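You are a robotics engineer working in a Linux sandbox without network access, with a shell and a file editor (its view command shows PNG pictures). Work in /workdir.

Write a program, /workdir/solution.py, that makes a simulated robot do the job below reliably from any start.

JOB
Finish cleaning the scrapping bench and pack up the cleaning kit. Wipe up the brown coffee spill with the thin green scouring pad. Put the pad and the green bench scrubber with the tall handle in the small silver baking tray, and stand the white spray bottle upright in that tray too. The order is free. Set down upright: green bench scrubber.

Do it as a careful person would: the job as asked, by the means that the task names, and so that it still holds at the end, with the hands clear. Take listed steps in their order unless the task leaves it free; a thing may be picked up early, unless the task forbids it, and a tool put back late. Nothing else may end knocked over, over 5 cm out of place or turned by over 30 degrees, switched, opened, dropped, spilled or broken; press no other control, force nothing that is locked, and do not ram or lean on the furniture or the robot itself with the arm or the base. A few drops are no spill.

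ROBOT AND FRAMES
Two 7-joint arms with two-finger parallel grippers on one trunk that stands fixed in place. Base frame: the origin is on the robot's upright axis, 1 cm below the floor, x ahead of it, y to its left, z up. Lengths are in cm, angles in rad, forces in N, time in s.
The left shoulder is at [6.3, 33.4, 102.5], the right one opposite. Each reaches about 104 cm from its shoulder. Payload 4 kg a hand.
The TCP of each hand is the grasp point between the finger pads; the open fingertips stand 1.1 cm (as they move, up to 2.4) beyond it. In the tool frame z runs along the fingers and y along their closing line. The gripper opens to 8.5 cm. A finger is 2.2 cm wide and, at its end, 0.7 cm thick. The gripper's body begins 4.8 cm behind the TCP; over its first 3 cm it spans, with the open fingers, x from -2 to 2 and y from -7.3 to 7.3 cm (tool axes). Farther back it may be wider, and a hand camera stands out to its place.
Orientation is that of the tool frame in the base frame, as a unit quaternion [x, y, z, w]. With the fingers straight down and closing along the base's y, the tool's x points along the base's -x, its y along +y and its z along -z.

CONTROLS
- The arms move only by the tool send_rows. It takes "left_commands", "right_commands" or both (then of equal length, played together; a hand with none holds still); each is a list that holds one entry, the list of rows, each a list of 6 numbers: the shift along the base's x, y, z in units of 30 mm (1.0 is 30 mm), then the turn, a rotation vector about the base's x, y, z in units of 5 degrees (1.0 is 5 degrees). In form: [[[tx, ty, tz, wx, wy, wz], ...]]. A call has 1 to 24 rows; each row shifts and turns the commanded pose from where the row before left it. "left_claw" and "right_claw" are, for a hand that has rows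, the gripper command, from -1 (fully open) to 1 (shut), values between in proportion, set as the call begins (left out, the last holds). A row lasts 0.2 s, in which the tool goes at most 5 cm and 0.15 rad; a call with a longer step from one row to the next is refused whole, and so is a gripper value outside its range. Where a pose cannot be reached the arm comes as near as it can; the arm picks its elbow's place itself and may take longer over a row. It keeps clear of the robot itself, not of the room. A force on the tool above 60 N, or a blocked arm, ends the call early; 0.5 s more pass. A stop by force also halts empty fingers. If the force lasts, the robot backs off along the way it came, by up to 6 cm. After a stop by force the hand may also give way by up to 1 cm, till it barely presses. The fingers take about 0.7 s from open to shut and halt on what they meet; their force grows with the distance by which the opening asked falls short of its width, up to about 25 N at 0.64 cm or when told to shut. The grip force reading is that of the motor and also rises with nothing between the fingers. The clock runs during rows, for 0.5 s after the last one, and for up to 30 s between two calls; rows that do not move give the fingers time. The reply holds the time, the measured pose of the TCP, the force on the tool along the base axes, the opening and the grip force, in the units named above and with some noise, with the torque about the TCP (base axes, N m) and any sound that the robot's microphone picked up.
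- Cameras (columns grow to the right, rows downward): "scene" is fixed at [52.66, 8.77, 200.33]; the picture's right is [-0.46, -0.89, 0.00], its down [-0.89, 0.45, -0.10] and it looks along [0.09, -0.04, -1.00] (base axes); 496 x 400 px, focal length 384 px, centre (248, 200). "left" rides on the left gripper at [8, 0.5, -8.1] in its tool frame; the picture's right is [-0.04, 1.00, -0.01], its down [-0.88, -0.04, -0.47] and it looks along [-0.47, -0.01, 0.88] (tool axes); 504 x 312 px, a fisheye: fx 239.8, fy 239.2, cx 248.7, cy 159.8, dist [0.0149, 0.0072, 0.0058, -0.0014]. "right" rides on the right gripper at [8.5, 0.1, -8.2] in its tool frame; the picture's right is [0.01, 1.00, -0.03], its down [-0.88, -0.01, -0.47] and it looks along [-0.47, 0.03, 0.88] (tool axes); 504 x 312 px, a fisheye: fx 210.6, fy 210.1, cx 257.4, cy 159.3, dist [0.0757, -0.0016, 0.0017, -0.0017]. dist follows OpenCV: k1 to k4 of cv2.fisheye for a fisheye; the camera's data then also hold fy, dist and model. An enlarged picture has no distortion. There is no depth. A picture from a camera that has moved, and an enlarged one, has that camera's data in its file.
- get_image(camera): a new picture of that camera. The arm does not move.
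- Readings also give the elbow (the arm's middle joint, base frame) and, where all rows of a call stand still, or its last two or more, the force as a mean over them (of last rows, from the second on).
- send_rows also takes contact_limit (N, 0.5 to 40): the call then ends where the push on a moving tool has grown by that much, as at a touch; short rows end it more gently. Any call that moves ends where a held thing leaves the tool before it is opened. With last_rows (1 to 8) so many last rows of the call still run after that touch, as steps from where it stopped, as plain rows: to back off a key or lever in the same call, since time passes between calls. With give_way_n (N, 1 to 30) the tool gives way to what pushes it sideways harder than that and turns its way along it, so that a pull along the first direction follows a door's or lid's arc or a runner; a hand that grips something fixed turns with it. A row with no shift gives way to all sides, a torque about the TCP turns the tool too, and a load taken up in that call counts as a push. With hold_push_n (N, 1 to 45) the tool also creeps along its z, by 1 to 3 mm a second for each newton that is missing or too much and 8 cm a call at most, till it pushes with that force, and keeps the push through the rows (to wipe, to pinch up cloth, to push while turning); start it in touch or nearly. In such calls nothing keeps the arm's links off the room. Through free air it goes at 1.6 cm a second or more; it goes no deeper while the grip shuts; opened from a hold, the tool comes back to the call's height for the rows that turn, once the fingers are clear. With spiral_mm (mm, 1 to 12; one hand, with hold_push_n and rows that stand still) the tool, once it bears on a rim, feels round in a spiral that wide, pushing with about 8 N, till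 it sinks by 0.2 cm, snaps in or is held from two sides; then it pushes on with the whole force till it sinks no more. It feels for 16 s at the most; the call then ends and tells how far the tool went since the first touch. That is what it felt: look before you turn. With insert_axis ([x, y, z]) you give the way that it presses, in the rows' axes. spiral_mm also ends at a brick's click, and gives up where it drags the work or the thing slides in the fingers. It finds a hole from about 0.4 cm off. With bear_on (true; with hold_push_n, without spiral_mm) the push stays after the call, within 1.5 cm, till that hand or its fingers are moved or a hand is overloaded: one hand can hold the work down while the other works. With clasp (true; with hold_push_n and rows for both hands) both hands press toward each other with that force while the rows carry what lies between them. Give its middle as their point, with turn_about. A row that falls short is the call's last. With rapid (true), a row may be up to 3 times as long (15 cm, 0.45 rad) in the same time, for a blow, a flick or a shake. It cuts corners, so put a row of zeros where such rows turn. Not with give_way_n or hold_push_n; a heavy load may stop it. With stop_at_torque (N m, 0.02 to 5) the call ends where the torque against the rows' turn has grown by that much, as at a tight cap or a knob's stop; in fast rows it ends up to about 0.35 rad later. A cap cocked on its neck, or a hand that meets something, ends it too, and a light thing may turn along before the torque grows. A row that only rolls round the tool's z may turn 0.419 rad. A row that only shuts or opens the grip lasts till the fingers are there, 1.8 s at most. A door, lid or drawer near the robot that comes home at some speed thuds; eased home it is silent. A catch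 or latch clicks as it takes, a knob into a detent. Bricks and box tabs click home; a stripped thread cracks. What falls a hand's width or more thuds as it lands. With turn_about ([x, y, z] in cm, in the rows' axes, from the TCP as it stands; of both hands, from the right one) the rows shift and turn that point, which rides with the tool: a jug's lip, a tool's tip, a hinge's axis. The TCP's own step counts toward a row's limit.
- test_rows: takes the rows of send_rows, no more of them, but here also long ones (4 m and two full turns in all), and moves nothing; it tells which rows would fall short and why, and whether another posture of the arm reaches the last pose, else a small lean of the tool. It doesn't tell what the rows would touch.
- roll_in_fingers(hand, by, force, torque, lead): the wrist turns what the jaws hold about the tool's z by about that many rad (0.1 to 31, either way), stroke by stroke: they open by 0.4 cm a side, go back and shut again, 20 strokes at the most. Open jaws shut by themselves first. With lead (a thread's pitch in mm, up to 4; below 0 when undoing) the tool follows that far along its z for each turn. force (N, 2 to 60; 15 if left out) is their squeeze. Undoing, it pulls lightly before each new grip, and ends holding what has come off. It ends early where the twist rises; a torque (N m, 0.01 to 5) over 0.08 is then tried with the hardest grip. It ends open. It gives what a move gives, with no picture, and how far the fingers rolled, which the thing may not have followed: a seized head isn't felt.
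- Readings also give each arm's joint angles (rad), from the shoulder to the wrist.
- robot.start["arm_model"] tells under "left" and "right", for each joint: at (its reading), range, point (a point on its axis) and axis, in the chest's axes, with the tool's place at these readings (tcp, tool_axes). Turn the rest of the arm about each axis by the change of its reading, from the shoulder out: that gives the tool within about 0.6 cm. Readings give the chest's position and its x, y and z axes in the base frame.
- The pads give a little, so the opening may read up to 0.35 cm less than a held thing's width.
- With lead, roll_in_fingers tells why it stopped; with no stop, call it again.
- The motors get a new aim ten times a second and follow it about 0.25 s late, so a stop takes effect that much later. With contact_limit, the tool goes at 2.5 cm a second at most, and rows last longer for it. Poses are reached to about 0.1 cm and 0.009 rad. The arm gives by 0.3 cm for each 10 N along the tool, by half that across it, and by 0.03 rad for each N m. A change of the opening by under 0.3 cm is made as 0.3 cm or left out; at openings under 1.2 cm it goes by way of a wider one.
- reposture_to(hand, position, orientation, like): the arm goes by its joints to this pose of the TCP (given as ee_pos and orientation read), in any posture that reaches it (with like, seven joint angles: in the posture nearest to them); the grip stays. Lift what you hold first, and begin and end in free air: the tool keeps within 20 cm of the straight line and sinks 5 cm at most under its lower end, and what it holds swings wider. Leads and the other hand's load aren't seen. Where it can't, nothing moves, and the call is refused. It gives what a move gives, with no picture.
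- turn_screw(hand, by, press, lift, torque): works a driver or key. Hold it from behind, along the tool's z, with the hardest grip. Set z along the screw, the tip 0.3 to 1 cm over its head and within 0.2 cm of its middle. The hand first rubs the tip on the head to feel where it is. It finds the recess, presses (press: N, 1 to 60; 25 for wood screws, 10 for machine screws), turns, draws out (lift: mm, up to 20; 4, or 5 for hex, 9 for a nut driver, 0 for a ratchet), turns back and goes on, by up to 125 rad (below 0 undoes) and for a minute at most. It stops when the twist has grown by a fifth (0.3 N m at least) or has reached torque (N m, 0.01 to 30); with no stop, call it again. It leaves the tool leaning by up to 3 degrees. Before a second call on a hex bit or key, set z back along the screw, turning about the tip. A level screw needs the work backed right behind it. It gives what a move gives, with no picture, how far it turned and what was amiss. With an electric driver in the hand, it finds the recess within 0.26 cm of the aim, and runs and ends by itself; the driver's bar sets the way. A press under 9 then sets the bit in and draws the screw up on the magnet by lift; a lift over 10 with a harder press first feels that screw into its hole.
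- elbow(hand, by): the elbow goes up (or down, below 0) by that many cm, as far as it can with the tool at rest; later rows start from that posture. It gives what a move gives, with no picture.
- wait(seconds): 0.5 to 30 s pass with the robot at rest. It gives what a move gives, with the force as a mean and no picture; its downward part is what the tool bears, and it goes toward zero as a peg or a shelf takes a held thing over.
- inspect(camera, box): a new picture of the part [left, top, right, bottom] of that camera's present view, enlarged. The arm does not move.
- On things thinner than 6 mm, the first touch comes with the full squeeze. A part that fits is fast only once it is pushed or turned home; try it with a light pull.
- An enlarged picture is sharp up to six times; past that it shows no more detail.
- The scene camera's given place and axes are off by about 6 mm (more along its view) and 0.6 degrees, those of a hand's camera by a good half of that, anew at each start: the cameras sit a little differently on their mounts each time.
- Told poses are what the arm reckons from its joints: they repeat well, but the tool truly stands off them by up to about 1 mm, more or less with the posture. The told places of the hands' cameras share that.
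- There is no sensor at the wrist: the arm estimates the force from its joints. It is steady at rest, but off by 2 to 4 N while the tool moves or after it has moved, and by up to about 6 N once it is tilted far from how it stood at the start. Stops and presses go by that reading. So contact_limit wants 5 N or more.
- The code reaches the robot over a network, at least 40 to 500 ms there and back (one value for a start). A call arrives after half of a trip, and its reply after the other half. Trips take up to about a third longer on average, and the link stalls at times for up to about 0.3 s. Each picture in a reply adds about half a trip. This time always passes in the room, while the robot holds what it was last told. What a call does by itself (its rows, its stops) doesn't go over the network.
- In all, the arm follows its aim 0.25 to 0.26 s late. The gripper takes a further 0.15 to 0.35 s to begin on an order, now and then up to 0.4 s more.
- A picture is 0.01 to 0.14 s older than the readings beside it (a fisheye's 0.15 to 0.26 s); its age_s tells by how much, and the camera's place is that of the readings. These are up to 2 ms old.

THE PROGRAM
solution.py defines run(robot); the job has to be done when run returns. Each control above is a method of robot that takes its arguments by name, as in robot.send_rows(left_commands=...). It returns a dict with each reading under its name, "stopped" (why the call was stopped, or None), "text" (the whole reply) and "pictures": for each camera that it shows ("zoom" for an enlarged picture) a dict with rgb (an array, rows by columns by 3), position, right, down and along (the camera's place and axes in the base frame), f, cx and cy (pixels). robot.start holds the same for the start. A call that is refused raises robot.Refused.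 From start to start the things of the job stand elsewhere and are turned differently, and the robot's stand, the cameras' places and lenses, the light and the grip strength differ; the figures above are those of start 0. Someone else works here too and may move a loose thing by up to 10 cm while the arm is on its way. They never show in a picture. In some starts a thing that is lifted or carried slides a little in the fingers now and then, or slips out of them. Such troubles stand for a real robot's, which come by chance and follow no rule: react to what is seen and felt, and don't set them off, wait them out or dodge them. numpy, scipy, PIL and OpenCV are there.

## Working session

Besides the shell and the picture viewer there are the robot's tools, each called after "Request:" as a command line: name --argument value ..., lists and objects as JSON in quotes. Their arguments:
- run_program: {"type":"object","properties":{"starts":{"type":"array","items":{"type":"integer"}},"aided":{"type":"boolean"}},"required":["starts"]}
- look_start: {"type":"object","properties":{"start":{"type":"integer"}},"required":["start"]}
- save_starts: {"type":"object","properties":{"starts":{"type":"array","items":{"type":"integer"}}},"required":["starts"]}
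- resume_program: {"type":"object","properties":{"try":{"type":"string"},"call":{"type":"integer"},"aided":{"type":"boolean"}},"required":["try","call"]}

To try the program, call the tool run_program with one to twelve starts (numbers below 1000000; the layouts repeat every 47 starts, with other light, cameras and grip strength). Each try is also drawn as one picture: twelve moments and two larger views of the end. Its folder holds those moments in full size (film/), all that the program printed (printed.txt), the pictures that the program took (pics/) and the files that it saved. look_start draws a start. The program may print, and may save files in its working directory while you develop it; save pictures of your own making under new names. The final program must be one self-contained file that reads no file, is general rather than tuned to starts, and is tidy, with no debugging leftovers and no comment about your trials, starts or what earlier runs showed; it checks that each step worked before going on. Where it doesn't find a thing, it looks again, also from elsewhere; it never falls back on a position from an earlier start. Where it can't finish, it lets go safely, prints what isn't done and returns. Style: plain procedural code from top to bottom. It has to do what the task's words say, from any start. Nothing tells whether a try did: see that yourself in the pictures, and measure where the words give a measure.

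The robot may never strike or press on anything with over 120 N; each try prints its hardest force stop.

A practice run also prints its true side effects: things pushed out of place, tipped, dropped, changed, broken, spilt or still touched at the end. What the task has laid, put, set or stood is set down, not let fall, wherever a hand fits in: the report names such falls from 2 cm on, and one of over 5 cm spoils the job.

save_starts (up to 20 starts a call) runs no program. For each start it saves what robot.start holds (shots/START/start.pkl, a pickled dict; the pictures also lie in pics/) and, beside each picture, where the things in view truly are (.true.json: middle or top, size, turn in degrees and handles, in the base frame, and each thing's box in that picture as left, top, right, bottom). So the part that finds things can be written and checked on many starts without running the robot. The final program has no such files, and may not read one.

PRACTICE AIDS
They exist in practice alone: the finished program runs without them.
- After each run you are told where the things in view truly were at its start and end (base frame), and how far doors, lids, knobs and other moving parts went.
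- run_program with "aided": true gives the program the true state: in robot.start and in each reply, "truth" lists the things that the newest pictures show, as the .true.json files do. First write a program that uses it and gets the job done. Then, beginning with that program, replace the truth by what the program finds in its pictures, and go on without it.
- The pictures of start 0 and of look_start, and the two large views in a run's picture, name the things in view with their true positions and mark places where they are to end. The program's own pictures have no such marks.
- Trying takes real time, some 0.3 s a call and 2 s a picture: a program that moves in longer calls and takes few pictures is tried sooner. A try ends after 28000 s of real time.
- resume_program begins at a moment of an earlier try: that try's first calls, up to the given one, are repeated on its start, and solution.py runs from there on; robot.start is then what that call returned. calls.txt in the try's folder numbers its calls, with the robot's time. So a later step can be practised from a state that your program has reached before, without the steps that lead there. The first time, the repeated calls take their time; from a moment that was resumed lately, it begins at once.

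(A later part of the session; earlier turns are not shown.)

```bash
cd /workdir/dev && cat src/00_head.py src/05_shapes.py src/10_geometry.py src/20_arms.py src/25_calls.py
```

```text
"""Wipe up the spill with the scouring pad, then pack the pad, the scrubber and the bottle into the tray.

The pad is wider than the jaws open. It is slid under the fingertips over the spill and on to the
bench's front edge, pinched there and laid in the tray. The scrubber is carried by its handle and the
bottle by its neck. Lengths are in cm; angles are in degrees, except for joints and rotation vectors.
"""
import time

import cv2
import numpy as np
from scipy import ndimage
from scipy.linalg import block_diag
from scipy.spatial import ConvexHull
from scipy.spatial.transform import Rotation

HANDS = ("left", "right")
CAMERAS = ("scene", "left", "right")
TALL = ("bottle", "scrubber")
OTHER = {"left": "right", "right": "left"}
UP = np.array([0.0, 0.0, 1.0])
GRID = np.stack(np.meshgrid(np.arange(-10.0, 140.0), np.arange(-135.0, 135.0), 0.0, indexing="ij"), -1)[:, :, 0]
RANDOM = np.random.default_rng(0)

OPEN = 8.5
LEAST_ELBOW_BEND = 0.15
ROLL_JOINT_RESERVE = 0.2
BLOCKED = 1000.0
HOVER = 4.0
STAND_OFF = 13.0
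RETREAT = 10.0
CARRYING_HEIGHT = 4.4
ROWS_BETWEEN_LOOKS = 13
# How far, and toward which bearing, the middle of a carry may leave the straight line.
DETOURS = np.array([(0, 0)] + [(far, angle + 3 * far) for far in (9, 19) for angle in range(0, 360, 60)])
LOOKOUT_SIDE = 85
ROUNDS = 20
STROKE = 22.0
SLIDE_STEP = 0.28
PINCH_WIDTH = 3.8
LAYING_WIDTH = 4.0
HANDLE_TOP = np.array([-6.87, 0.0, 19.6])
HANDLE_AXIS = np.array([-0.41, 0.0, 0.91])
CLEAR_WIDTH = 6.0
# How much wider and lower the jaws go to get off a thing, try after try.
RELEASES = [(1.6, 0.0), (1.6, 1.0), (0.8, 1.5), (OPEN, 1.5)]
# Weights in N: of the things, and of the arm as it bears on its elbow, its wrist and its TCP.
WEIGHTS = {"scrubber": 2.5, "bottle": 8.0}
ARM_WEIGHTS = np.array([19.4, 19.0, 11.4])
SHOULDER_TORQUE = 34.3
HELD_WIDTHS = {"pad": (0.2, 1.4), "scrubber": (1.2, 3.2), "bottle": (1.5, 5.2)}
RUBBING = np.array([(3, 2, 0), (-3, 2, 0), (3, -2, 0), (-3, -2, 0), (3, 0, 0), (-3, 0, 0)])
PAD_THICKNESS = 0.9
PAD_BEHIND_EDGE = 2.2
TRAY_FLOOR = 0.35
TRAY_HEIGHT = 2.0
# Half length and half width of each foot, and of the room inside the tray.
FEET = {"pad": (7.5, 5.0), "scrubber": (8.5, 4.1), "bottle": (5.4, 2.9), "tray": (15.0, 11.0)}
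TRAY_ROOM = np.array([14.3, 10.3])
# Holds on the bottle's neck that keep the fingers under its trigger: the least and the most angle between the
# hand's side and the trigger's, the height, the tool's pitch, how far the TCP stays short of the neck, and a cost.
NECK_HOLDS = [(140, 180, 19.1, 0, 0.25, 0), (140, 180, 19.1, 10, 0.25, 0.5),
              (80, 135, 18.3, 0, 0.95, 3), (95, 135, 18.3, 10, 0.95, 3), (70, 100, 18.2, -8, 0.95, 4),
              (30, 65, 18.0, -16, 0.95, 9), (10, 25, 17.5, -8, 0.95, 7), (0, 10, 17.7, -8, 0.95, 4)]
FALLEN_NECK_HOLDS = [(45 + max(pitch, 0) * 0.7, 140, 18.8, pitch, 0.95, abs(pitch) / 8) for pitch in range(-42, 50, 13)]
# A thing counts as level up to one lean and as fallen from another; the ways in which it may have tipped.
LEVEL = 4.5
FALLEN = 9.0
TIPPINGS = [(92, 0), (-92, 0), (60, 0), (-60, 0), (22, 0), (-22, 0), (0, 20), (0, -20), (0, -90)]
USUAL_BENCH_HEIGHT = 92.0
PICTURE_AGE = 0.3
SETTLING_TIME = 1.5
# How far off the setup may be at first: each camera's shift and turn on its mount, then the bench's height.
SETUP_SPREAD = np.append(np.repeat([0.7, 0.01, 0.35, 0.006, 0.35, 0.006], 3), 3.0)
SETUP_DRIFT = np.append(0.03 * SETUP_SPREAD[:18], 0.01)

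# Boxes (lowest corner, highest corner) to keep clear of, each in its owner's frame. A thing's frame
# lies under the middle of its foot; the bench's lies on its front edge, with x toward the wall.
BOXES = {
    "robot": [((-8, -3, 70), (-2, 3, 220)), ((-9, -47, 0), (18, 47, 75)), ((-99, -200, 0), (-26, 200, 220)),
              ((1, 27.5, 70), (11.5, 39, 107.5)), ((1, -39, 70), (11.5, -27.5, 107.5))],
    "bench": [((0, -200, -99), (70, 200, 0)), ((60, -200, 0), (99, 200, 99)), ((51, -200, 29), (99, 200, 99)),
              ((8, -200, 52), (99, 200, 130))],
    "tray": [((-15, -11, 0), (-14, 11, 2)), ((14, -11, 0), (15, 11, 2)),
             ((-15, -11, 0), (15, -10, 2)), ((-15, 10, 0), (15, 11, 2))],
    "pad": [((-7.5, -5, 0), (7.5, 5, 0.9))],
    "scrubber": [((-8.5, -4.1, 0), (8.5, 4.1, 4)), ((-4.5, -1.1, 4), (0.3, 1.1, 13)),
                 ((-8, -1.1, 13), (-3, 1.1, 20.5))],
    "bottle": [((-5.25, -2.9, 0), (5.25, 2.9, 15)), ((-5.85, -1.6, 15), (3.9, 1.6, 27))],
}
CUPBOARD = ((33, -200, 53), (99, 200, 130))

# Balls round the arm: (share of the way along the bone, radius), and (x, y, z, radius) in the tool frame.
UPPER_ARM_BALLS = np.array([(0.4, 5.3), (0.6, 5.3), (0.8, 5.8), (1.0, 7.0)])
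FOREARM_BALLS = np.array([(0.22, 6.0), (0.42, 4.8), (0.6, 4.3), (0.8, 5.0), (1.0, 5.7)])
HAND_BALLS = np.array([(0, 0, -25.5, 5.0), (0, 0, -20.5, 4.2), (0, 0, -16, 4.6), (0, 0, -12, 4.3), (0, 0, -8.3, 4.1),
                       (5.8, 2.3, -15.5, 2.9), (5.8, -2.3, -15.5, 2.9), (8.4, 0, -9.3, 2.4), (-4.4, 0, -9.8, 2.5)])

# What the things look like: convex parts of one colour, each wrapped round level sections
# (z, middle x, half length, half width, roundness from 0 for a rectangle to 1 for an ellipse).
PARTS = {
    "pad": [("green", [(0, 0, 7.35, 4.9, 0), (0.85, 0, 7.35, 4.9, 0)])],
    "scrubber": [("lime", [(0, 0, 8.45, 3.95, 0), (0.7, 0, 8.45, 3.95, 0)]),
                 ("white", [(0.9, 0, 7.45, 4.15, 1), (1.8, 0, 6.85, 3.6, 1), (5.7, -0.4, 1.85, 1.05, 1)]),
                 ("lime", [(5.7, -1.25, 1.0, 1.05, 1), (8.8, -2, 1.1, 1.07, 1)]),
                 ("lime", [(8.8, -2, 1.1, 1.07, 1), (19.6, -6.87, 1.1, 1.07, 1), (20.25, -6.35, 0.3, 0.6, 1)])],
    "bottle": [("white", [(0.3, 0, 5.2, 2.8, 0.8), (9.3, 0, 5.35, 2.9, 0.8), (11.9, 0, 4.6, 2.55, 0.8),
                          (18.4, 0, 1.35, 1.35, 1)]),
               ("teal", [(20.8, 0, 1.6, 1.6, 1), (22.6, 0, 1.6, 1.6, 1)]),
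               ("teal", [(20.1, -4.1, 0.28, 0.56, 0), (22, -4.35, 0.33, 0.56, 0)]),
               ("teal", [(22, -4.35, 0.33, 0.56, 0), (24.45, -3.75, 0.36, 0.56, 0)]),
               ("teal", [(25.2, -5.2, 0.58, 0.73, 0), (26.7, -5.2, 0.58, 0.73, 0)]),
               ("white", [(23.9, 1.4, 2.3, 1.2, 0.2), (24.95, -0.45, 3.95, 1.2, 0.2), (26.4, -0.8, 3.6, 1.2, 0.2),
                          (26.85, -1.6, 2.8, 1.1, 0.2)])],
}
# Pairs of a bright and a dark line: round the tray (how far each lies outside its outline, and their height),
# and along the bench's edge (how far each lies behind it).
TRAY_CONTRASTS = [(0.0, 0.4, 1.7), (-0.1, 0.3, 1.7), (-0.1, -0.5, 1.7),
                  (-0.7, -1.1, 0.5), (-0.6, -1.0, 0.5), (-0.2, 0.2, 0.5)]
EDGE_CONTRASTS = np.array([(0.25, -0.25), (0.25, 0.75), (0.9, 1.45)])
ALONG_EDGE = np.arange(-60.0, 61.0, 2.0)
# Hue, the spread allowed round it, and the saturations at which a colour begins and is full.
COLOURS = {"green": (130, 30, 0.08, 0.35), "lime": (84, 20, 0.2, 0.6), "teal": (185, 24, 0.12, 0.5),
           "brown": (25, 30, 0.3, 0.6)}

# ---------------------------------------------------------------- geometry

def turn(axes, degrees):
    """The rotation matrix, or a stack of them, for one angle about each of the named axes."""
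    degrees = np.atleast_1d(degrees)
    matrices = Rotation.from_euler(axes, degrees.reshape(-1, len(axes)), degrees=True).as_matrix()
    return matrices.reshape(degrees.shape[:-1] + (3, 3))


def frame(position=(0, 0, 0), rotation=np.eye(3)):
    """One 4x4 pose, or a stack of them."""
    position, rotation = np.asarray(position, float), np.asarray(rotation, float)
    pose = np.zeros(np.broadcast_shapes(position.shape[:-1], rotation.shape[:-2]) + (4, 4))
    pose[..., :3, :3], pose[..., :3, 3], pose[..., 3, 3] = rotation, position, 1.0
    return pose


def shifted(pose, by):
    return frame(pose[..., :3, 3] + np.asarray(by, float), pose[..., :3, :3])


def at_height(pose, height):
    return shifted(pose, (height - pose[..., 2:3, 3]) * UP)


def backed(tool, distance):
    return shifted(tool, -distance * tool[..., :3, 2])


def placed(pose, points):
    """Points given in the frame of each pose, in the base frame."""
    return np.asarray(points, float) @ np.swapaxes(pose[..., :3, :3], -1, -2) + pose[..., None, :3, 3]


def heading(degrees):
    angle = np.radians(degrees)
    return np.stack([np.cos(angle), np.sin(angle), 0 * angle], -1)


def bearing(vector):
    return np.degrees(np.arctan2(vector[..., 1], vector[..., 0]))


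def wrap(degrees, period=360.0):
    return (degrees + period / 2) % period - period / 2


def length(vector):
    return np.linalg.norm(vector, axis=-1)


def turn_between(first, second):
    """Rotation vectors, in base axes, that lead from the first poses to the second."""
    change = second[..., :3, :3] @ np.swapaxes(first[..., :3, :3], -1, -2)
    return Rotation.from_matrix(change.reshape(-1, 3, 3)).as_rotvec().reshape(change.shape[:-1])


def apart(first, second):
    """How unlike two poses are: their distance, and 1 cm for each 0.1 rad of turn."""
    return length(first[..., :3, 3] - second[..., :3, 3]) + 10 * length(turn_between(first, second))


def lean(pose):
    return np.degrees(np.arccos(np.clip(pose[2, 2], -1, 1)))


def between(first, second, steps):
    """Evenly spaced poses after the first, up to and with the second."""
    first, second = np.broadcast_arrays(first, second)
    share = np.arange(1, steps + 1)[:, None] / steps
    turns = turn_between(first, second)[..., None, :] * share
    rotation = Rotation.from_rotvec(turns.reshape(-1, 3)).as_matrix().reshape(turns.shape + (3,))
    start, end = first[..., None, :3, 3], second[..., None, :3, 3]
    return frame(start + share * (end - start), rotation @ first[..., None, :3, :3])


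def combinations(*choices):
    """Every combination of the choices, as one flat array for each."""
    return [values.ravel() for values in np.meshgrid(*choices, indexing="ij")]


def aim(azimuth, pitch, roll=0.0):
    """Tool axes: fingers toward azimuth, pitch below level, camera on top at no roll."""
    angles = np.stack(np.broadcast_arrays(azimuth, np.add(pitch, 90.0), np.add(roll, 180.0)), -1)
    return turn("ZYZ", angles)

# ---------------------------------------------------------------- arm kinematics

def read_arm(start, hand):
    """The joints of one arm, in the base frame."""
    model = start["arm_model"][hand]
    chest = frame(start["chest position"], Rotation.from_matrix(np.transpose(start["chest axes"])).as_matrix())
    axes = np.array(model["axis"]) @ chest[:3, :3].T
    arm = {"at": np.array(model["at"]), "range": np.array(model["range"]), "torque": SHOULDER_TORQUE,
           "points": placed(chest, model["point"]), "axes": axes / length(axes)[:, None],
           "tool": chest @ frame(model["tcp"], Rotation.from_matrix(np.transpose(model["tool_axes"])).as_matrix())}
    points, axes, tool = chain(arm, np.zeros(7))
    arm.update(shoulder=points[1], signs=np.sign(axes.sum(1)), straight=tool[:3, :3],
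               bones=np.diff([points[1, 2], points[3, 2], points[5, 2], tool[2, 3]]))
    return arm


def chain(arm, joints):
    """Joint places, joint axes and tool pose for each set of joint angles."""
    rotation = np.broadcast_to(np.eye(3), joints.shape[:-1] + (3, 3))
    shift = np.zeros(joints.shape[:-1] + (3,))
    points, axes = [], []
    for index, (point, axis) in enumerate(zip(arm["points"], arm["axes"])):
        points.append(rotation @ point + shift)
        axes.append(rotation @ axis)
        angle = (joints[..., index] - arm["at"][index])[..., None, None]
        cross = np.cross(np.eye(3), axis)
        rotation = rotation @ (np.eye(3) + np.sin(angle) * cross + (1 - np.cos(angle)) * (cross @ cross))
        shift = points[-1] - rotation @ point
    return np.stack(points, -2), np.stack(axes, -2), frame(shift, rotation) @ arm["tool"]


def settle(arm, joints, goal, rounds):
    """The least joint motion toward the goal poses, and the miss that remains."""
    for count in range(rounds + 1):
        points, axes, tool = chain(arm, joints)
        twist = np.cross(tool[..., :3, :3], goal[..., :3, :3], axis=-2).sum(-1) / 2
        error = np.concatenate([(goal[..., :3, 3] - tool[..., :3, 3]) / 100, twist], -1)
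        if count == rounds:
            return joints, 100 * length(error)
        effect = np.concatenate([np.cross(axes, tool[..., None, :3, 3] - points) / 100, axes], -1)
        square = np.swapaxes(effect, -1, -2) @ effect + 2e-5 * np.eye(6)
        step = (effect @ np.linalg.solve(square, error[..., None]))[..., 0]
        joints = joints + step / np.maximum(1.0, np.abs(step).max(-1, keepdims=True) / 0.5)


def slack(arm, joints, miss):
    """How far the joints are from their ends; below zero where the pose is out of reach."""
    room = np.minimum(joints - arm["range"][:, 0], arm["range"][:, 1] - joints)
    room[..., 3] = np.minimum(room[..., 3], joints[..., 3] - LEAST_ELBOW_BEND)
    room[..., ::2] -= ROLL_JOINT_RESERVE
    return np.where(miss < 0.3, room.min(-1), -1.0)


def spare_torque(arm, joints, weight):
    """How many N m the shoulder's motor has left with this weight in the hand."""
    points, axes, tool = chain(arm, joints)
    levers = np.stack([points[..., 3, :], points[..., 5, :], tool[..., :3, 3]], -1) - arm["shoulder"][:, None]
    moment = np.cross(levers @ (ARM_WEIGHTS + (0, 0, weight)), UP) / 100
    return arm["torque"] - np.abs((moment * axes[..., 1, :]).sum(-1))


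def posture(arm, goals, swivel=0.0):
    """Joint angles and slack for a stack of poses, the elbow swivelled from its highest place."""
    upper, fore, hand = arm["bones"]
    reach = goals[:, :3, 3] - hand * goals[:, :3, 2] - arm["shoulder"]
    span = length(reach)
    bend = np.arccos(np.clip((span ** 2 - upper ** 2 - fore ** 2) / (2 * upper * fore), -0.95, 0.99))
    tilt = np.arccos(reach[:, 2] / span) - np.arctan2(fore * np.sin(bend), upper + fore * np.cos(bend))
    shoulder = (Rotation.from_rotvec(reach * (np.radians(swivel) / span)[:, None])
                * Rotation.from_euler("ZY", np.column_stack([np.radians(bearing(reach)), tilt])))
    forearm = (shoulder * Rotation.from_rotvec(bend[:, None] * [0, 1, 0])).as_matrix()
    wrist = np.swapaxes(forearm, 1, 2) @ goals[:, :3, :3] @ arm["straight"].T
    triples = []
    for m in (shoulder.as_matrix(), wrist):
        one, other = (np.column_stack([np.arctan2(sign * m[:, 1, 2], sign * m[:, 0, 2]),
                                       sign * np.arccos(np.clip(m[:, 2, 2], -1, 1)),
                                       np.arctan2(sign * m[:, 2, 1], -sign * m[:, 2, 0])]) for sign in (1, -1))
        triples.append(np.where((length(one) < length(other))[:, None], one, other))
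    joints, miss = settle(arm, np.column_stack([triples[0], bend, triples[1]]) * arm["signs"], goals, 5)
    return joints, slack(arm, joints, miss)


def track(arm, joints, paths):
    """The joint angles that rows along each path lead to, and their slack."""
    trail, slacks = [], []
    for index in range(paths.shape[1]):
        joints, miss = settle(arm, joints, paths[:, index], 3)
        trail.append(joints)
        slacks.append(slack(arm, joints, miss))
    return np.stack(trail, 1), np.stack(slacks, 1)


# ---------------------------------------------------------------- readings and straight moves

def tool_now(world, hand):
    readings = world["readings"]
    return frame(readings[hand + "_ee_pos"], Rotation.from_quat(readings[hand + "_orientation"]).as_matrix())


def joints_now(world, hand):
    return np.array(world["readings"][hand + "_joint angles"])


def opening(world, hand):
    return float(np.clip(world["readings"][hand + "_width"], 0.0, OPEN))


def require(condition, trouble):
    if not condition:
        raise RuntimeError(trouble)


def follow(robot, world, hand, path, width=None, **options):
    """Send one row for each pose of the path; tells whether all of them ran."""
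    poses = np.concatenate([[tool_now(world, hand)], path])
    rows = np.hstack([np.diff(poses[:, :3, 3], axis=0) / 3, np.degrees(turn_between(poses[:-1], poses[1:])) / 5])
    if width is not None:
        options[hand + "_claw"] = float(1 - 2 * width / OPEN)
    for first in range(0, len(rows), 24):
        world["readings"] = robot.send_rows(**{hand + "_commands": [rows[first:first + 24].tolist()]}, **options)
        if world["readings"]["stopped"]:
            return False
    return True


def steps(first, second, step=2.0):
    """The poses of the rows that lead straight from one pose to another, so many cm a row."""
    rows = max(length(second[:3, 3] - first[:3, 3]) / step, length(turn_between(first, second)) / 0.08, 1)
    return between(first, second, int(np.ceil(rows)))


def move(robot, world, hand, goal, step=2.0, **options):
    """Go straight to a pose; tells whether nothing stopped the hand."""
    return follow(robot, world, hand, steps(tool_now(world, hand), goal, step), **options)


def set_jaws(robot, world, hand, width):
    if abs(opening(world, hand) - width) > 0.25:
        follow(robot, world, hand, [tool_now(world, hand)], width)
    return opening(world, hand)
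```

```bash
cd /workdir/dev && cat src/30_room.py src/40_travel.py src/50_cameras.py
```

```text
# ---------------------------------------------------------------- keeping clear

def fingertip(width):
    """How far the fingertips stand beyond the TCP at an opening."""
    return np.sqrt(5.7 ** 2 - (width / 2 - 0.47) ** 2) - 3.25


def balls(arm, joints, width):
    """Centres and radii of the balls that wrap an arm and its hand."""
    points, _, tool = chain(arm, joints)
    shoulder, elbow, wrist = (points[..., None, index, :] for index in (1, 3, 5))
    tip = fingertip(width)
    finger = np.array([(0, width / 2 + 0.7, tip - 1.0, 1.25), (0, width / 2 + 0.7, tip - 2.8, 1.3),
                       (0, width / 2 + 1.7, tip - 4.4, 1.8), (0, 4.7 + width / 15, -6.0 - width / 6, 1.9)])
    hand = np.vstack([HAND_BALLS, finger, finger * (1, -1, 1, 1)])
    centres = [shoulder + UPPER_ARM_BALLS[:, :1] * (elbow - shoulder), elbow + FOREARM_BALLS[:, :1] * (wrist - elbow),
               placed(tool, hand[:, :3])]
    return np.concatenate(centres, -2), np.concatenate([UPPER_ARM_BALLS[:, 1], FOREARM_BALLS[:, 1], hand[:, 3]])


def balls_now(world, hand):
    return balls(world["arms"][hand], joints_now(world, hand), opening(world, hand))


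def unease(gap, wanted):
    """A cost that grows as a gap falls short of the wanted one and is prohibitive at a touch."""
    return 10 * np.maximum(1 - gap / wanted, 0) ** 3 + np.where(gap < 0.25, BLOCKED * (1.25 - gap), 0)


def box_gaps(world, name, points):
    """For each of the boxes of a thing or a piece of furniture, how far outside of it the points are."""
    inverse = np.linalg.inv(world["poses"][name]).astype(np.float32)
    local = inverse[:3, :3] @ points.reshape(-1, 3).T.astype(np.float32) + inverse[:3, 3:]
    gaps = []
    for low, high in np.array(BOXES[name], np.float32)[..., None]:
        outside = np.maximum(low - local, local - high)
        gaps.append(np.sqrt((np.maximum(outside, 0) ** 2).sum(0)) + np.minimum(outside.max(0), 0))
    return np.reshape(gaps, (len(gaps), *points.shape[:-1]))


def crowding(world, hand, centres, radii, spared=(), wanted=5.0):
    """The cost of how near each set of balls comes to the room, the things and the other arm at its lookout."""
    other, centres, radii = OTHER[hand], np.float32(centres), np.float32(radii)
    others, other_radii = map(np.float32, balls(world["arms"][other], world["lookouts"][other], OPEN))
    flat = centres.reshape(-1, 3).T
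    squares = (others ** 2).sum(1)[:, None] - 2 * others @ flat + (flat ** 2).sum(0)
    distance = (np.sqrt(np.abs(squares)) - other_radii[:, None]).min(0).reshape(centres.shape[:-1])
    cost = unease((distance - radii).min(-1) - 3.0, wanted).astype(float)
    for name in sorted(set(world["poses"]) - set(spared)):
        cost += unease((box_gaps(world, name, centres) - radii).min(-1), wanted).sum(0)
    return cost


def strain(least_slack):
    return 10 * np.maximum(1 - least_slack / 0.4, 0) ** 2 + BLOCKED * (least_slack < 0.03)


def stance(world, hand, tools, width, spared=()):
    """The best joint angles for each tool pose, and their cost."""
    arm = world["arms"][hand]
    joints, costs = np.zeros((len(tools), 7)), np.full(len(tools), 2 * BLOCKED)
    todo = length(backed(tools, arm["bones"][2])[:, :3, 3] - arm["shoulder"]) < arm["bones"][:2].sum()
    for swivel in (0, 35, -35):
        todo &= costs > 3
        if todo.any():
            tried, room = posture(arm, tools[todo], swivel)
            cost = strain(room) + crowding(world, hand, *balls(arm, tried, width), spared) + abs(swivel) / 35
            joints[todo] = np.where((cost < costs[todo])[:, None], tried, joints[todo])
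            costs[todo] = np.minimum(cost, costs[todo])
    return joints, costs


def along(world, hand, joints, paths, width, spared=()):
    """The joint angles and the cost at each pose of each path, setting out from the given joint angles."""
    arm = world["arms"][hand]
    trail, room = track(arm, joints, paths)
    return trail, strain(room) + crowding(world, hand, *balls(arm, trail, width), spared)


def cheapest(costs, count):
    """The indices of so many of the lowest costs, without the blocked ones."""
    order = np.argsort(costs)[:count]
    return order[costs[order] < BLOCKED]


def worsening(costs):
    """By how much the costs along each way exceed what they have to be, coming from its two ends."""
    onward, backward = (np.minimum.accumulate(costs[..., ::way], axis=-1)[..., ::way] for way in (1, -1))
    return costs - np.maximum(onward, backward)


def improve(cost_of, guesses, spread, rounds, keep):
    """Random search: the best few guesses are varied less and less. Gives guesses and costs, best first."""
    costs = cost_of(guesses)
    for scale in np.geomspace(1.0, 0.1, rounds):
        parents = np.resize(np.argsort(costs)[:keep], len(guesses))
        guesses, costs = guesses[parents], costs[parents]
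        varied = guesses + scale * np.asarray(spread) * RANDOM.standard_normal(guesses.shape)
        varied_costs = cost_of(varied)
        better = varied_costs < costs
        guesses[better], costs[better] = varied[better], varied_costs[better]
    order = np.argsort(costs)
    return guesses[order], costs[order]


# ---------------------------------------------------------------- travel through free air

def route_costs(world, hand, routes, count):
    """The cost at so many points of each leg of each route of joint angles, closest together at the leg's ends.

    What the hand carries is best kept low and over the bench.
    """
    arm, load = world["arms"][hand], world["load"]
    share = np.sin(np.linspace(0, np.pi / 2, count))[:, None] ** 2
    joints = (routes[:, :-1, None] + share * np.diff(routes, axis=1)[:, :, None]).reshape(len(routes), -1, 7)
    (centres, radii), costs = balls(arm, joints, opening(world, hand)), strain(slack(arm, joints, 0.0)) / 3
    if load.get("hand") != hand:
        return costs + crowding(world, hand, centres, radii, wanted=9.0)
    skin = placed(chain(arm, joints)[2] @ np.linalg.inv(load["grip"]), world["models"][load["name"]]["skin"][:8])
    depth, _, height = np.moveaxis(placed(np.linalg.inv(world["poses"]["bench"]), skin.mean(-2)), -1, 0)
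    costs += np.interp(depth, (-20, 0, 7), (5, 3, 0)) + np.interp(height, (14, 44), (0, 3))
    centres, radii = np.concatenate([centres, skin], -2), np.append(radii, np.zeros(8))
    return costs + crowding(world, hand, centres, radii, [load["name"]], wanted=7.0)


def joint_route(world, hand, goal):
    """Joint angles to pass on a clear way to the goal angles."""
    start = joints_now(world, hand)

    def through(vias):
        return np.concatenate([np.tile(start, (len(vias), 1, 1)), vias, np.tile(goal, (len(vias), 1, 1))], 1)

    def cost_of(vias):
        costs, legs = route_costs(world, hand, through(vias), 20), length(np.diff(through(vias), axis=1))
        return 2 * costs.mean(1) + worsening(costs).max(1) + legs.sum(1)

    if worsening(route_costs(world, hand, np.array([[start, goal]]), 150)).max() < 1.0:
        return [goal]
    straight = np.tile(start + np.array([[1 / 3], [2 / 3]]) * (goal - start), (32, 1, 1))
    for spread in (0.25, 0.35, 0.5, 0.8):
        vias, _ = improve(cost_of, straight, spread, rounds=22, keep=3)
        if worsening(route_costs(world, hand, through(vias[:1]), 100)).max() < 16 * spread:
            return [*vias[0], goal]
    raise RuntimeError(f"no clear way for the {hand} arm")


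def travel(robot, world, hand, goal):
    """Go by the joints, in legs on which the tool keeps near the straight line."""
    arm, start = world["arms"][hand], joints_now(world, hand)
    if np.abs(goal - start).max() < 0.2 and apart(chain(arm, goal)[2], tool_now(world, hand)) < 0.6:
        return
    route = joint_route(world, hand, goal)
    while route:
        start = joints_now(world, hand)
        tools = chain(arm, np.linspace(start, route[0], 12))[2]
        way = tools[:, :3, 3]
        if length(way - np.linspace(way[0], way[-1], 12)).max() > 14 or way[:, 2].min() < way[[0, -1], 2].min() - 3:
            route.insert(0, (start + route[0]) / 2)
            continue
        try:
            world["readings"] = robot.reposture_to(
                hand=hand, position=way[-1].tolist(), like=route[0].tolist(),
                orientation=Rotation.from_matrix(tools[-1, :3, :3]).as_quat().tolist())
        except robot.Refused:
            if np.abs(route[0] - start).max() > 0.3:
                route.insert(0, (start + route[0]) / 2)
                continue
            follow(robot, world, hand, tools[1:], contact_limit=15)
        require(not world["readings"]["stopped"], f"the {hand} arm was stopped on its way")
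        route.pop(0)


def lookout(world, hand, target, side):
    """Joint angles near the shoulder, swung out so far to the side, from which the hand's camera sees the target."""
    arm = world["arms"][hand]
    swing, out, height = combinations(np.arange(-60, 131, 10), (22, 29, 36), (22, 28, 34))
    around = bearing(target - arm["shoulder"]) + np.sign(arm["shoulder"][1]) * swing
    wrist = arm["shoulder"] + out[:, None] * heading(around) + height[:, None] * UP
    sight = target - wrist
    rotation = aim(bearing(sight), np.degrees(np.arcsin(-sight[:, 2] / length(sight))) - 10)
    joints, room = posture(arm, frame(wrist + arm["bones"][2] * rotation[:, :, 2], rotation))
    centres, radii = balls(arm, joints, OPEN)
    watched = target + np.column_stack(combinations((-25, -12, 0, 12), np.arange(-36, 37, 12), -8))
    if "tray" in world["poses"]:
        on_tray = np.column_stack(combinations((-15, -5, 5, 15), (-11, 0, 11), (0, 15)))
        watched = np.vstack([watched, placed(world["poses"]["tray"], on_tray)])
    rays = watched - world["scene camera"]
    off_ray = length(np.cross((centres - world["scene camera"])[:, :, None], rays / length(rays)[:, None]))
    shading = (off_ray < radii[:, None]).any(1).mean(1)
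    cost = crowding(world, hand, centres, radii, wanted=10.0) + strain(room) + 12 * shading
    return joints[np.argmin(cost + ((swing - side) / 40) ** 2 - (height + out) / 20)]


def lift_fingers(robot, world):
    """Take the fingertips off the pad, if they are on it."""
    hand, world["pressing"] = world["pressing"], None
    if hand:
        move(robot, world, hand, shifted(tool_now(world, hand), HOVER * UP), step=1.0)


def park(robot, world, hand):
    lift_fingers(robot, world)
    travel(robot, world, hand, world["lookouts"][hand])


def reach_out(robot, world, hand, joints):
    """Bring one arm to work; the other waits at its lookout."""
    park(robot, world, OTHER[hand])
    world["working"] = hand
    travel(robot, world, hand, joints)


def stand_back(robot, world, side=None):
    """Bring both arms to their lookouts: to new ones, if told how far out to the side."""
    for hand in (world["working"], OTHER[world["working"]]):
        if side is not None:
            world["lookouts"][hand] = lookout(world, hand, world["middle"], side)
        park(robot, world, hand)
        set_jaws(robot, world, hand, max(opening(world, hand), CLEAR_WIDTH))


# ---------------------------------------------------------------- cameras

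def grey_of(picture):
    """The colour that the steel of the bench has in a camera."""
    lit = picture["rgb"][picture["rgb"].min(-1) > 45].astype(np.float32)
    return np.median(lit / lit.mean(1, keepdims=True), axis=0) * np.median(lit.mean(1))


def make_view(world, camera, picture):
    """A picture as maps of how much each pixel has of each colour."""
    grey = world["greys"].setdefault(camera, grey_of(picture))
    rgb = cv2.GaussianBlur(picture["rgb"].astype(np.float32) / grey, (0, 0), 0.6)
    hue, saturation, value = cv2.split(cv2.cvtColor(rgb, cv2.COLOR_RGB2HSV))
    maps = {colour: np.clip((spread - np.abs(wrap(hue - middle))) / 6, 0, 1) * np.clip(value / 0.15 - 1.5, 0, 1)
            * np.clip((saturation - faint) / (full - faint), 0, 1)
            for colour, (middle, spread, faint, full) in COLOURS.items()}
    _, green, blue = cv2.split(rgb)
    maps["tint"] = 2 * (blue - green) / (green + 0.3)
    maps["white"] = np.maximum(2 * np.log(blue.clip(0.1) / 0.7) + 2 * maps["tint"], 1.4 * maps["teal"])
    maps["light"] = np.log(rgb.mean(-1) + 0.5)
    axes = Rotation.from_matrix(np.column_stack([picture["right"], picture["down"], picture["along"]])).as_matrix()
    return {"camera": CAMERAS.index(camera), "told": frame(picture["position"], axes), "lens": picture, "maps": maps}


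def take_views(robot, world, cameras=CAMERAS):
    time.sleep(PICTURE_AGE)
    return [make_view(world, camera, robot.get_image(camera=camera)["pictures"][camera]) for camera in cameras]


def eye_of(view, setup):
    """A camera's pose. The setup holds each camera's shift and turn on its mount, then the bench's height."""
    shift, twist = setup[:18].reshape(3, 2, 3)[view["camera"]]
    return view["told"] @ frame(shift, Rotation.from_rotvec(twist).as_matrix())


def sample(view, eye, image, points):
    """The values of an image where the view shows the points; NaN outside of it."""
    lens = view["lens"]
    x, y, z = np.moveaxis((points - eye[:3, 3]) @ eye[:3, :3], -1, 0)
    radius = np.hypot(x, y) + 1e-9
    angle = np.arctan2(radius, z)
    if lens.get("model") == "fisheye":
        scale = angle * np.polyval([*lens["dist"][::-1], 1.0], angle ** 2) / radius
    else:
        scale = np.tan(angle) / radius
    scale = np.where(angle < 1.05, scale, 1e6)
    pixels = [lens["cy"] + lens.get("fy", lens["f"]) * scale * y - 0.5, lens["cx"] + lens["f"] * scale * x - 0.5]
    return ndimage.map_coordinates(image, pixels, order=1, cval=np.nan)


def hidden(world, eye, points, poses):
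    """Which of the points lie behind an arm, or behind a thing at one of these poses."""
    sight = points - eye[:3, 3]
    behind = np.zeros(len(points), bool)
    for hand in HANDS:
        centres, radii = balls_now(world, hand)
        centres = centres - eye[:3, 3]
        nearest = np.clip(sight @ centres.T / length(sight)[:, None], 0, length(sight)[:, None])
        behind |= ((length(centres) ** 2 - nearest ** 2 < radii ** 2) & (length(centres) > radii + 1)).any(1)
    for name in set(poses) & set(world["models"]):
        inverse = np.linalg.inv(poses[name])
        for planes in world["models"][name]["planes"]:
            rate = sight @ inverse[:3, :3].T @ planes[:, :3].T + 1e-12
            share = -(planes @ inverse @ eye[:, 3] + 0.1) / rate
            behind |= np.where(rate < 0, share, 0).max(1, initial=0) < np.where(rate > 0, share, 1).min(1, initial=1)
    return behind


def in_sight(world, view, points):
    eye = eye_of(view, world["setup"])
    things = {name: pose for name, pose in world["poses"].items() if name != "tray"}
    return ~np.isnan(sample(view, eye, view["maps"]["light"], points)) & ~hidden(world, eye, points, things)
```

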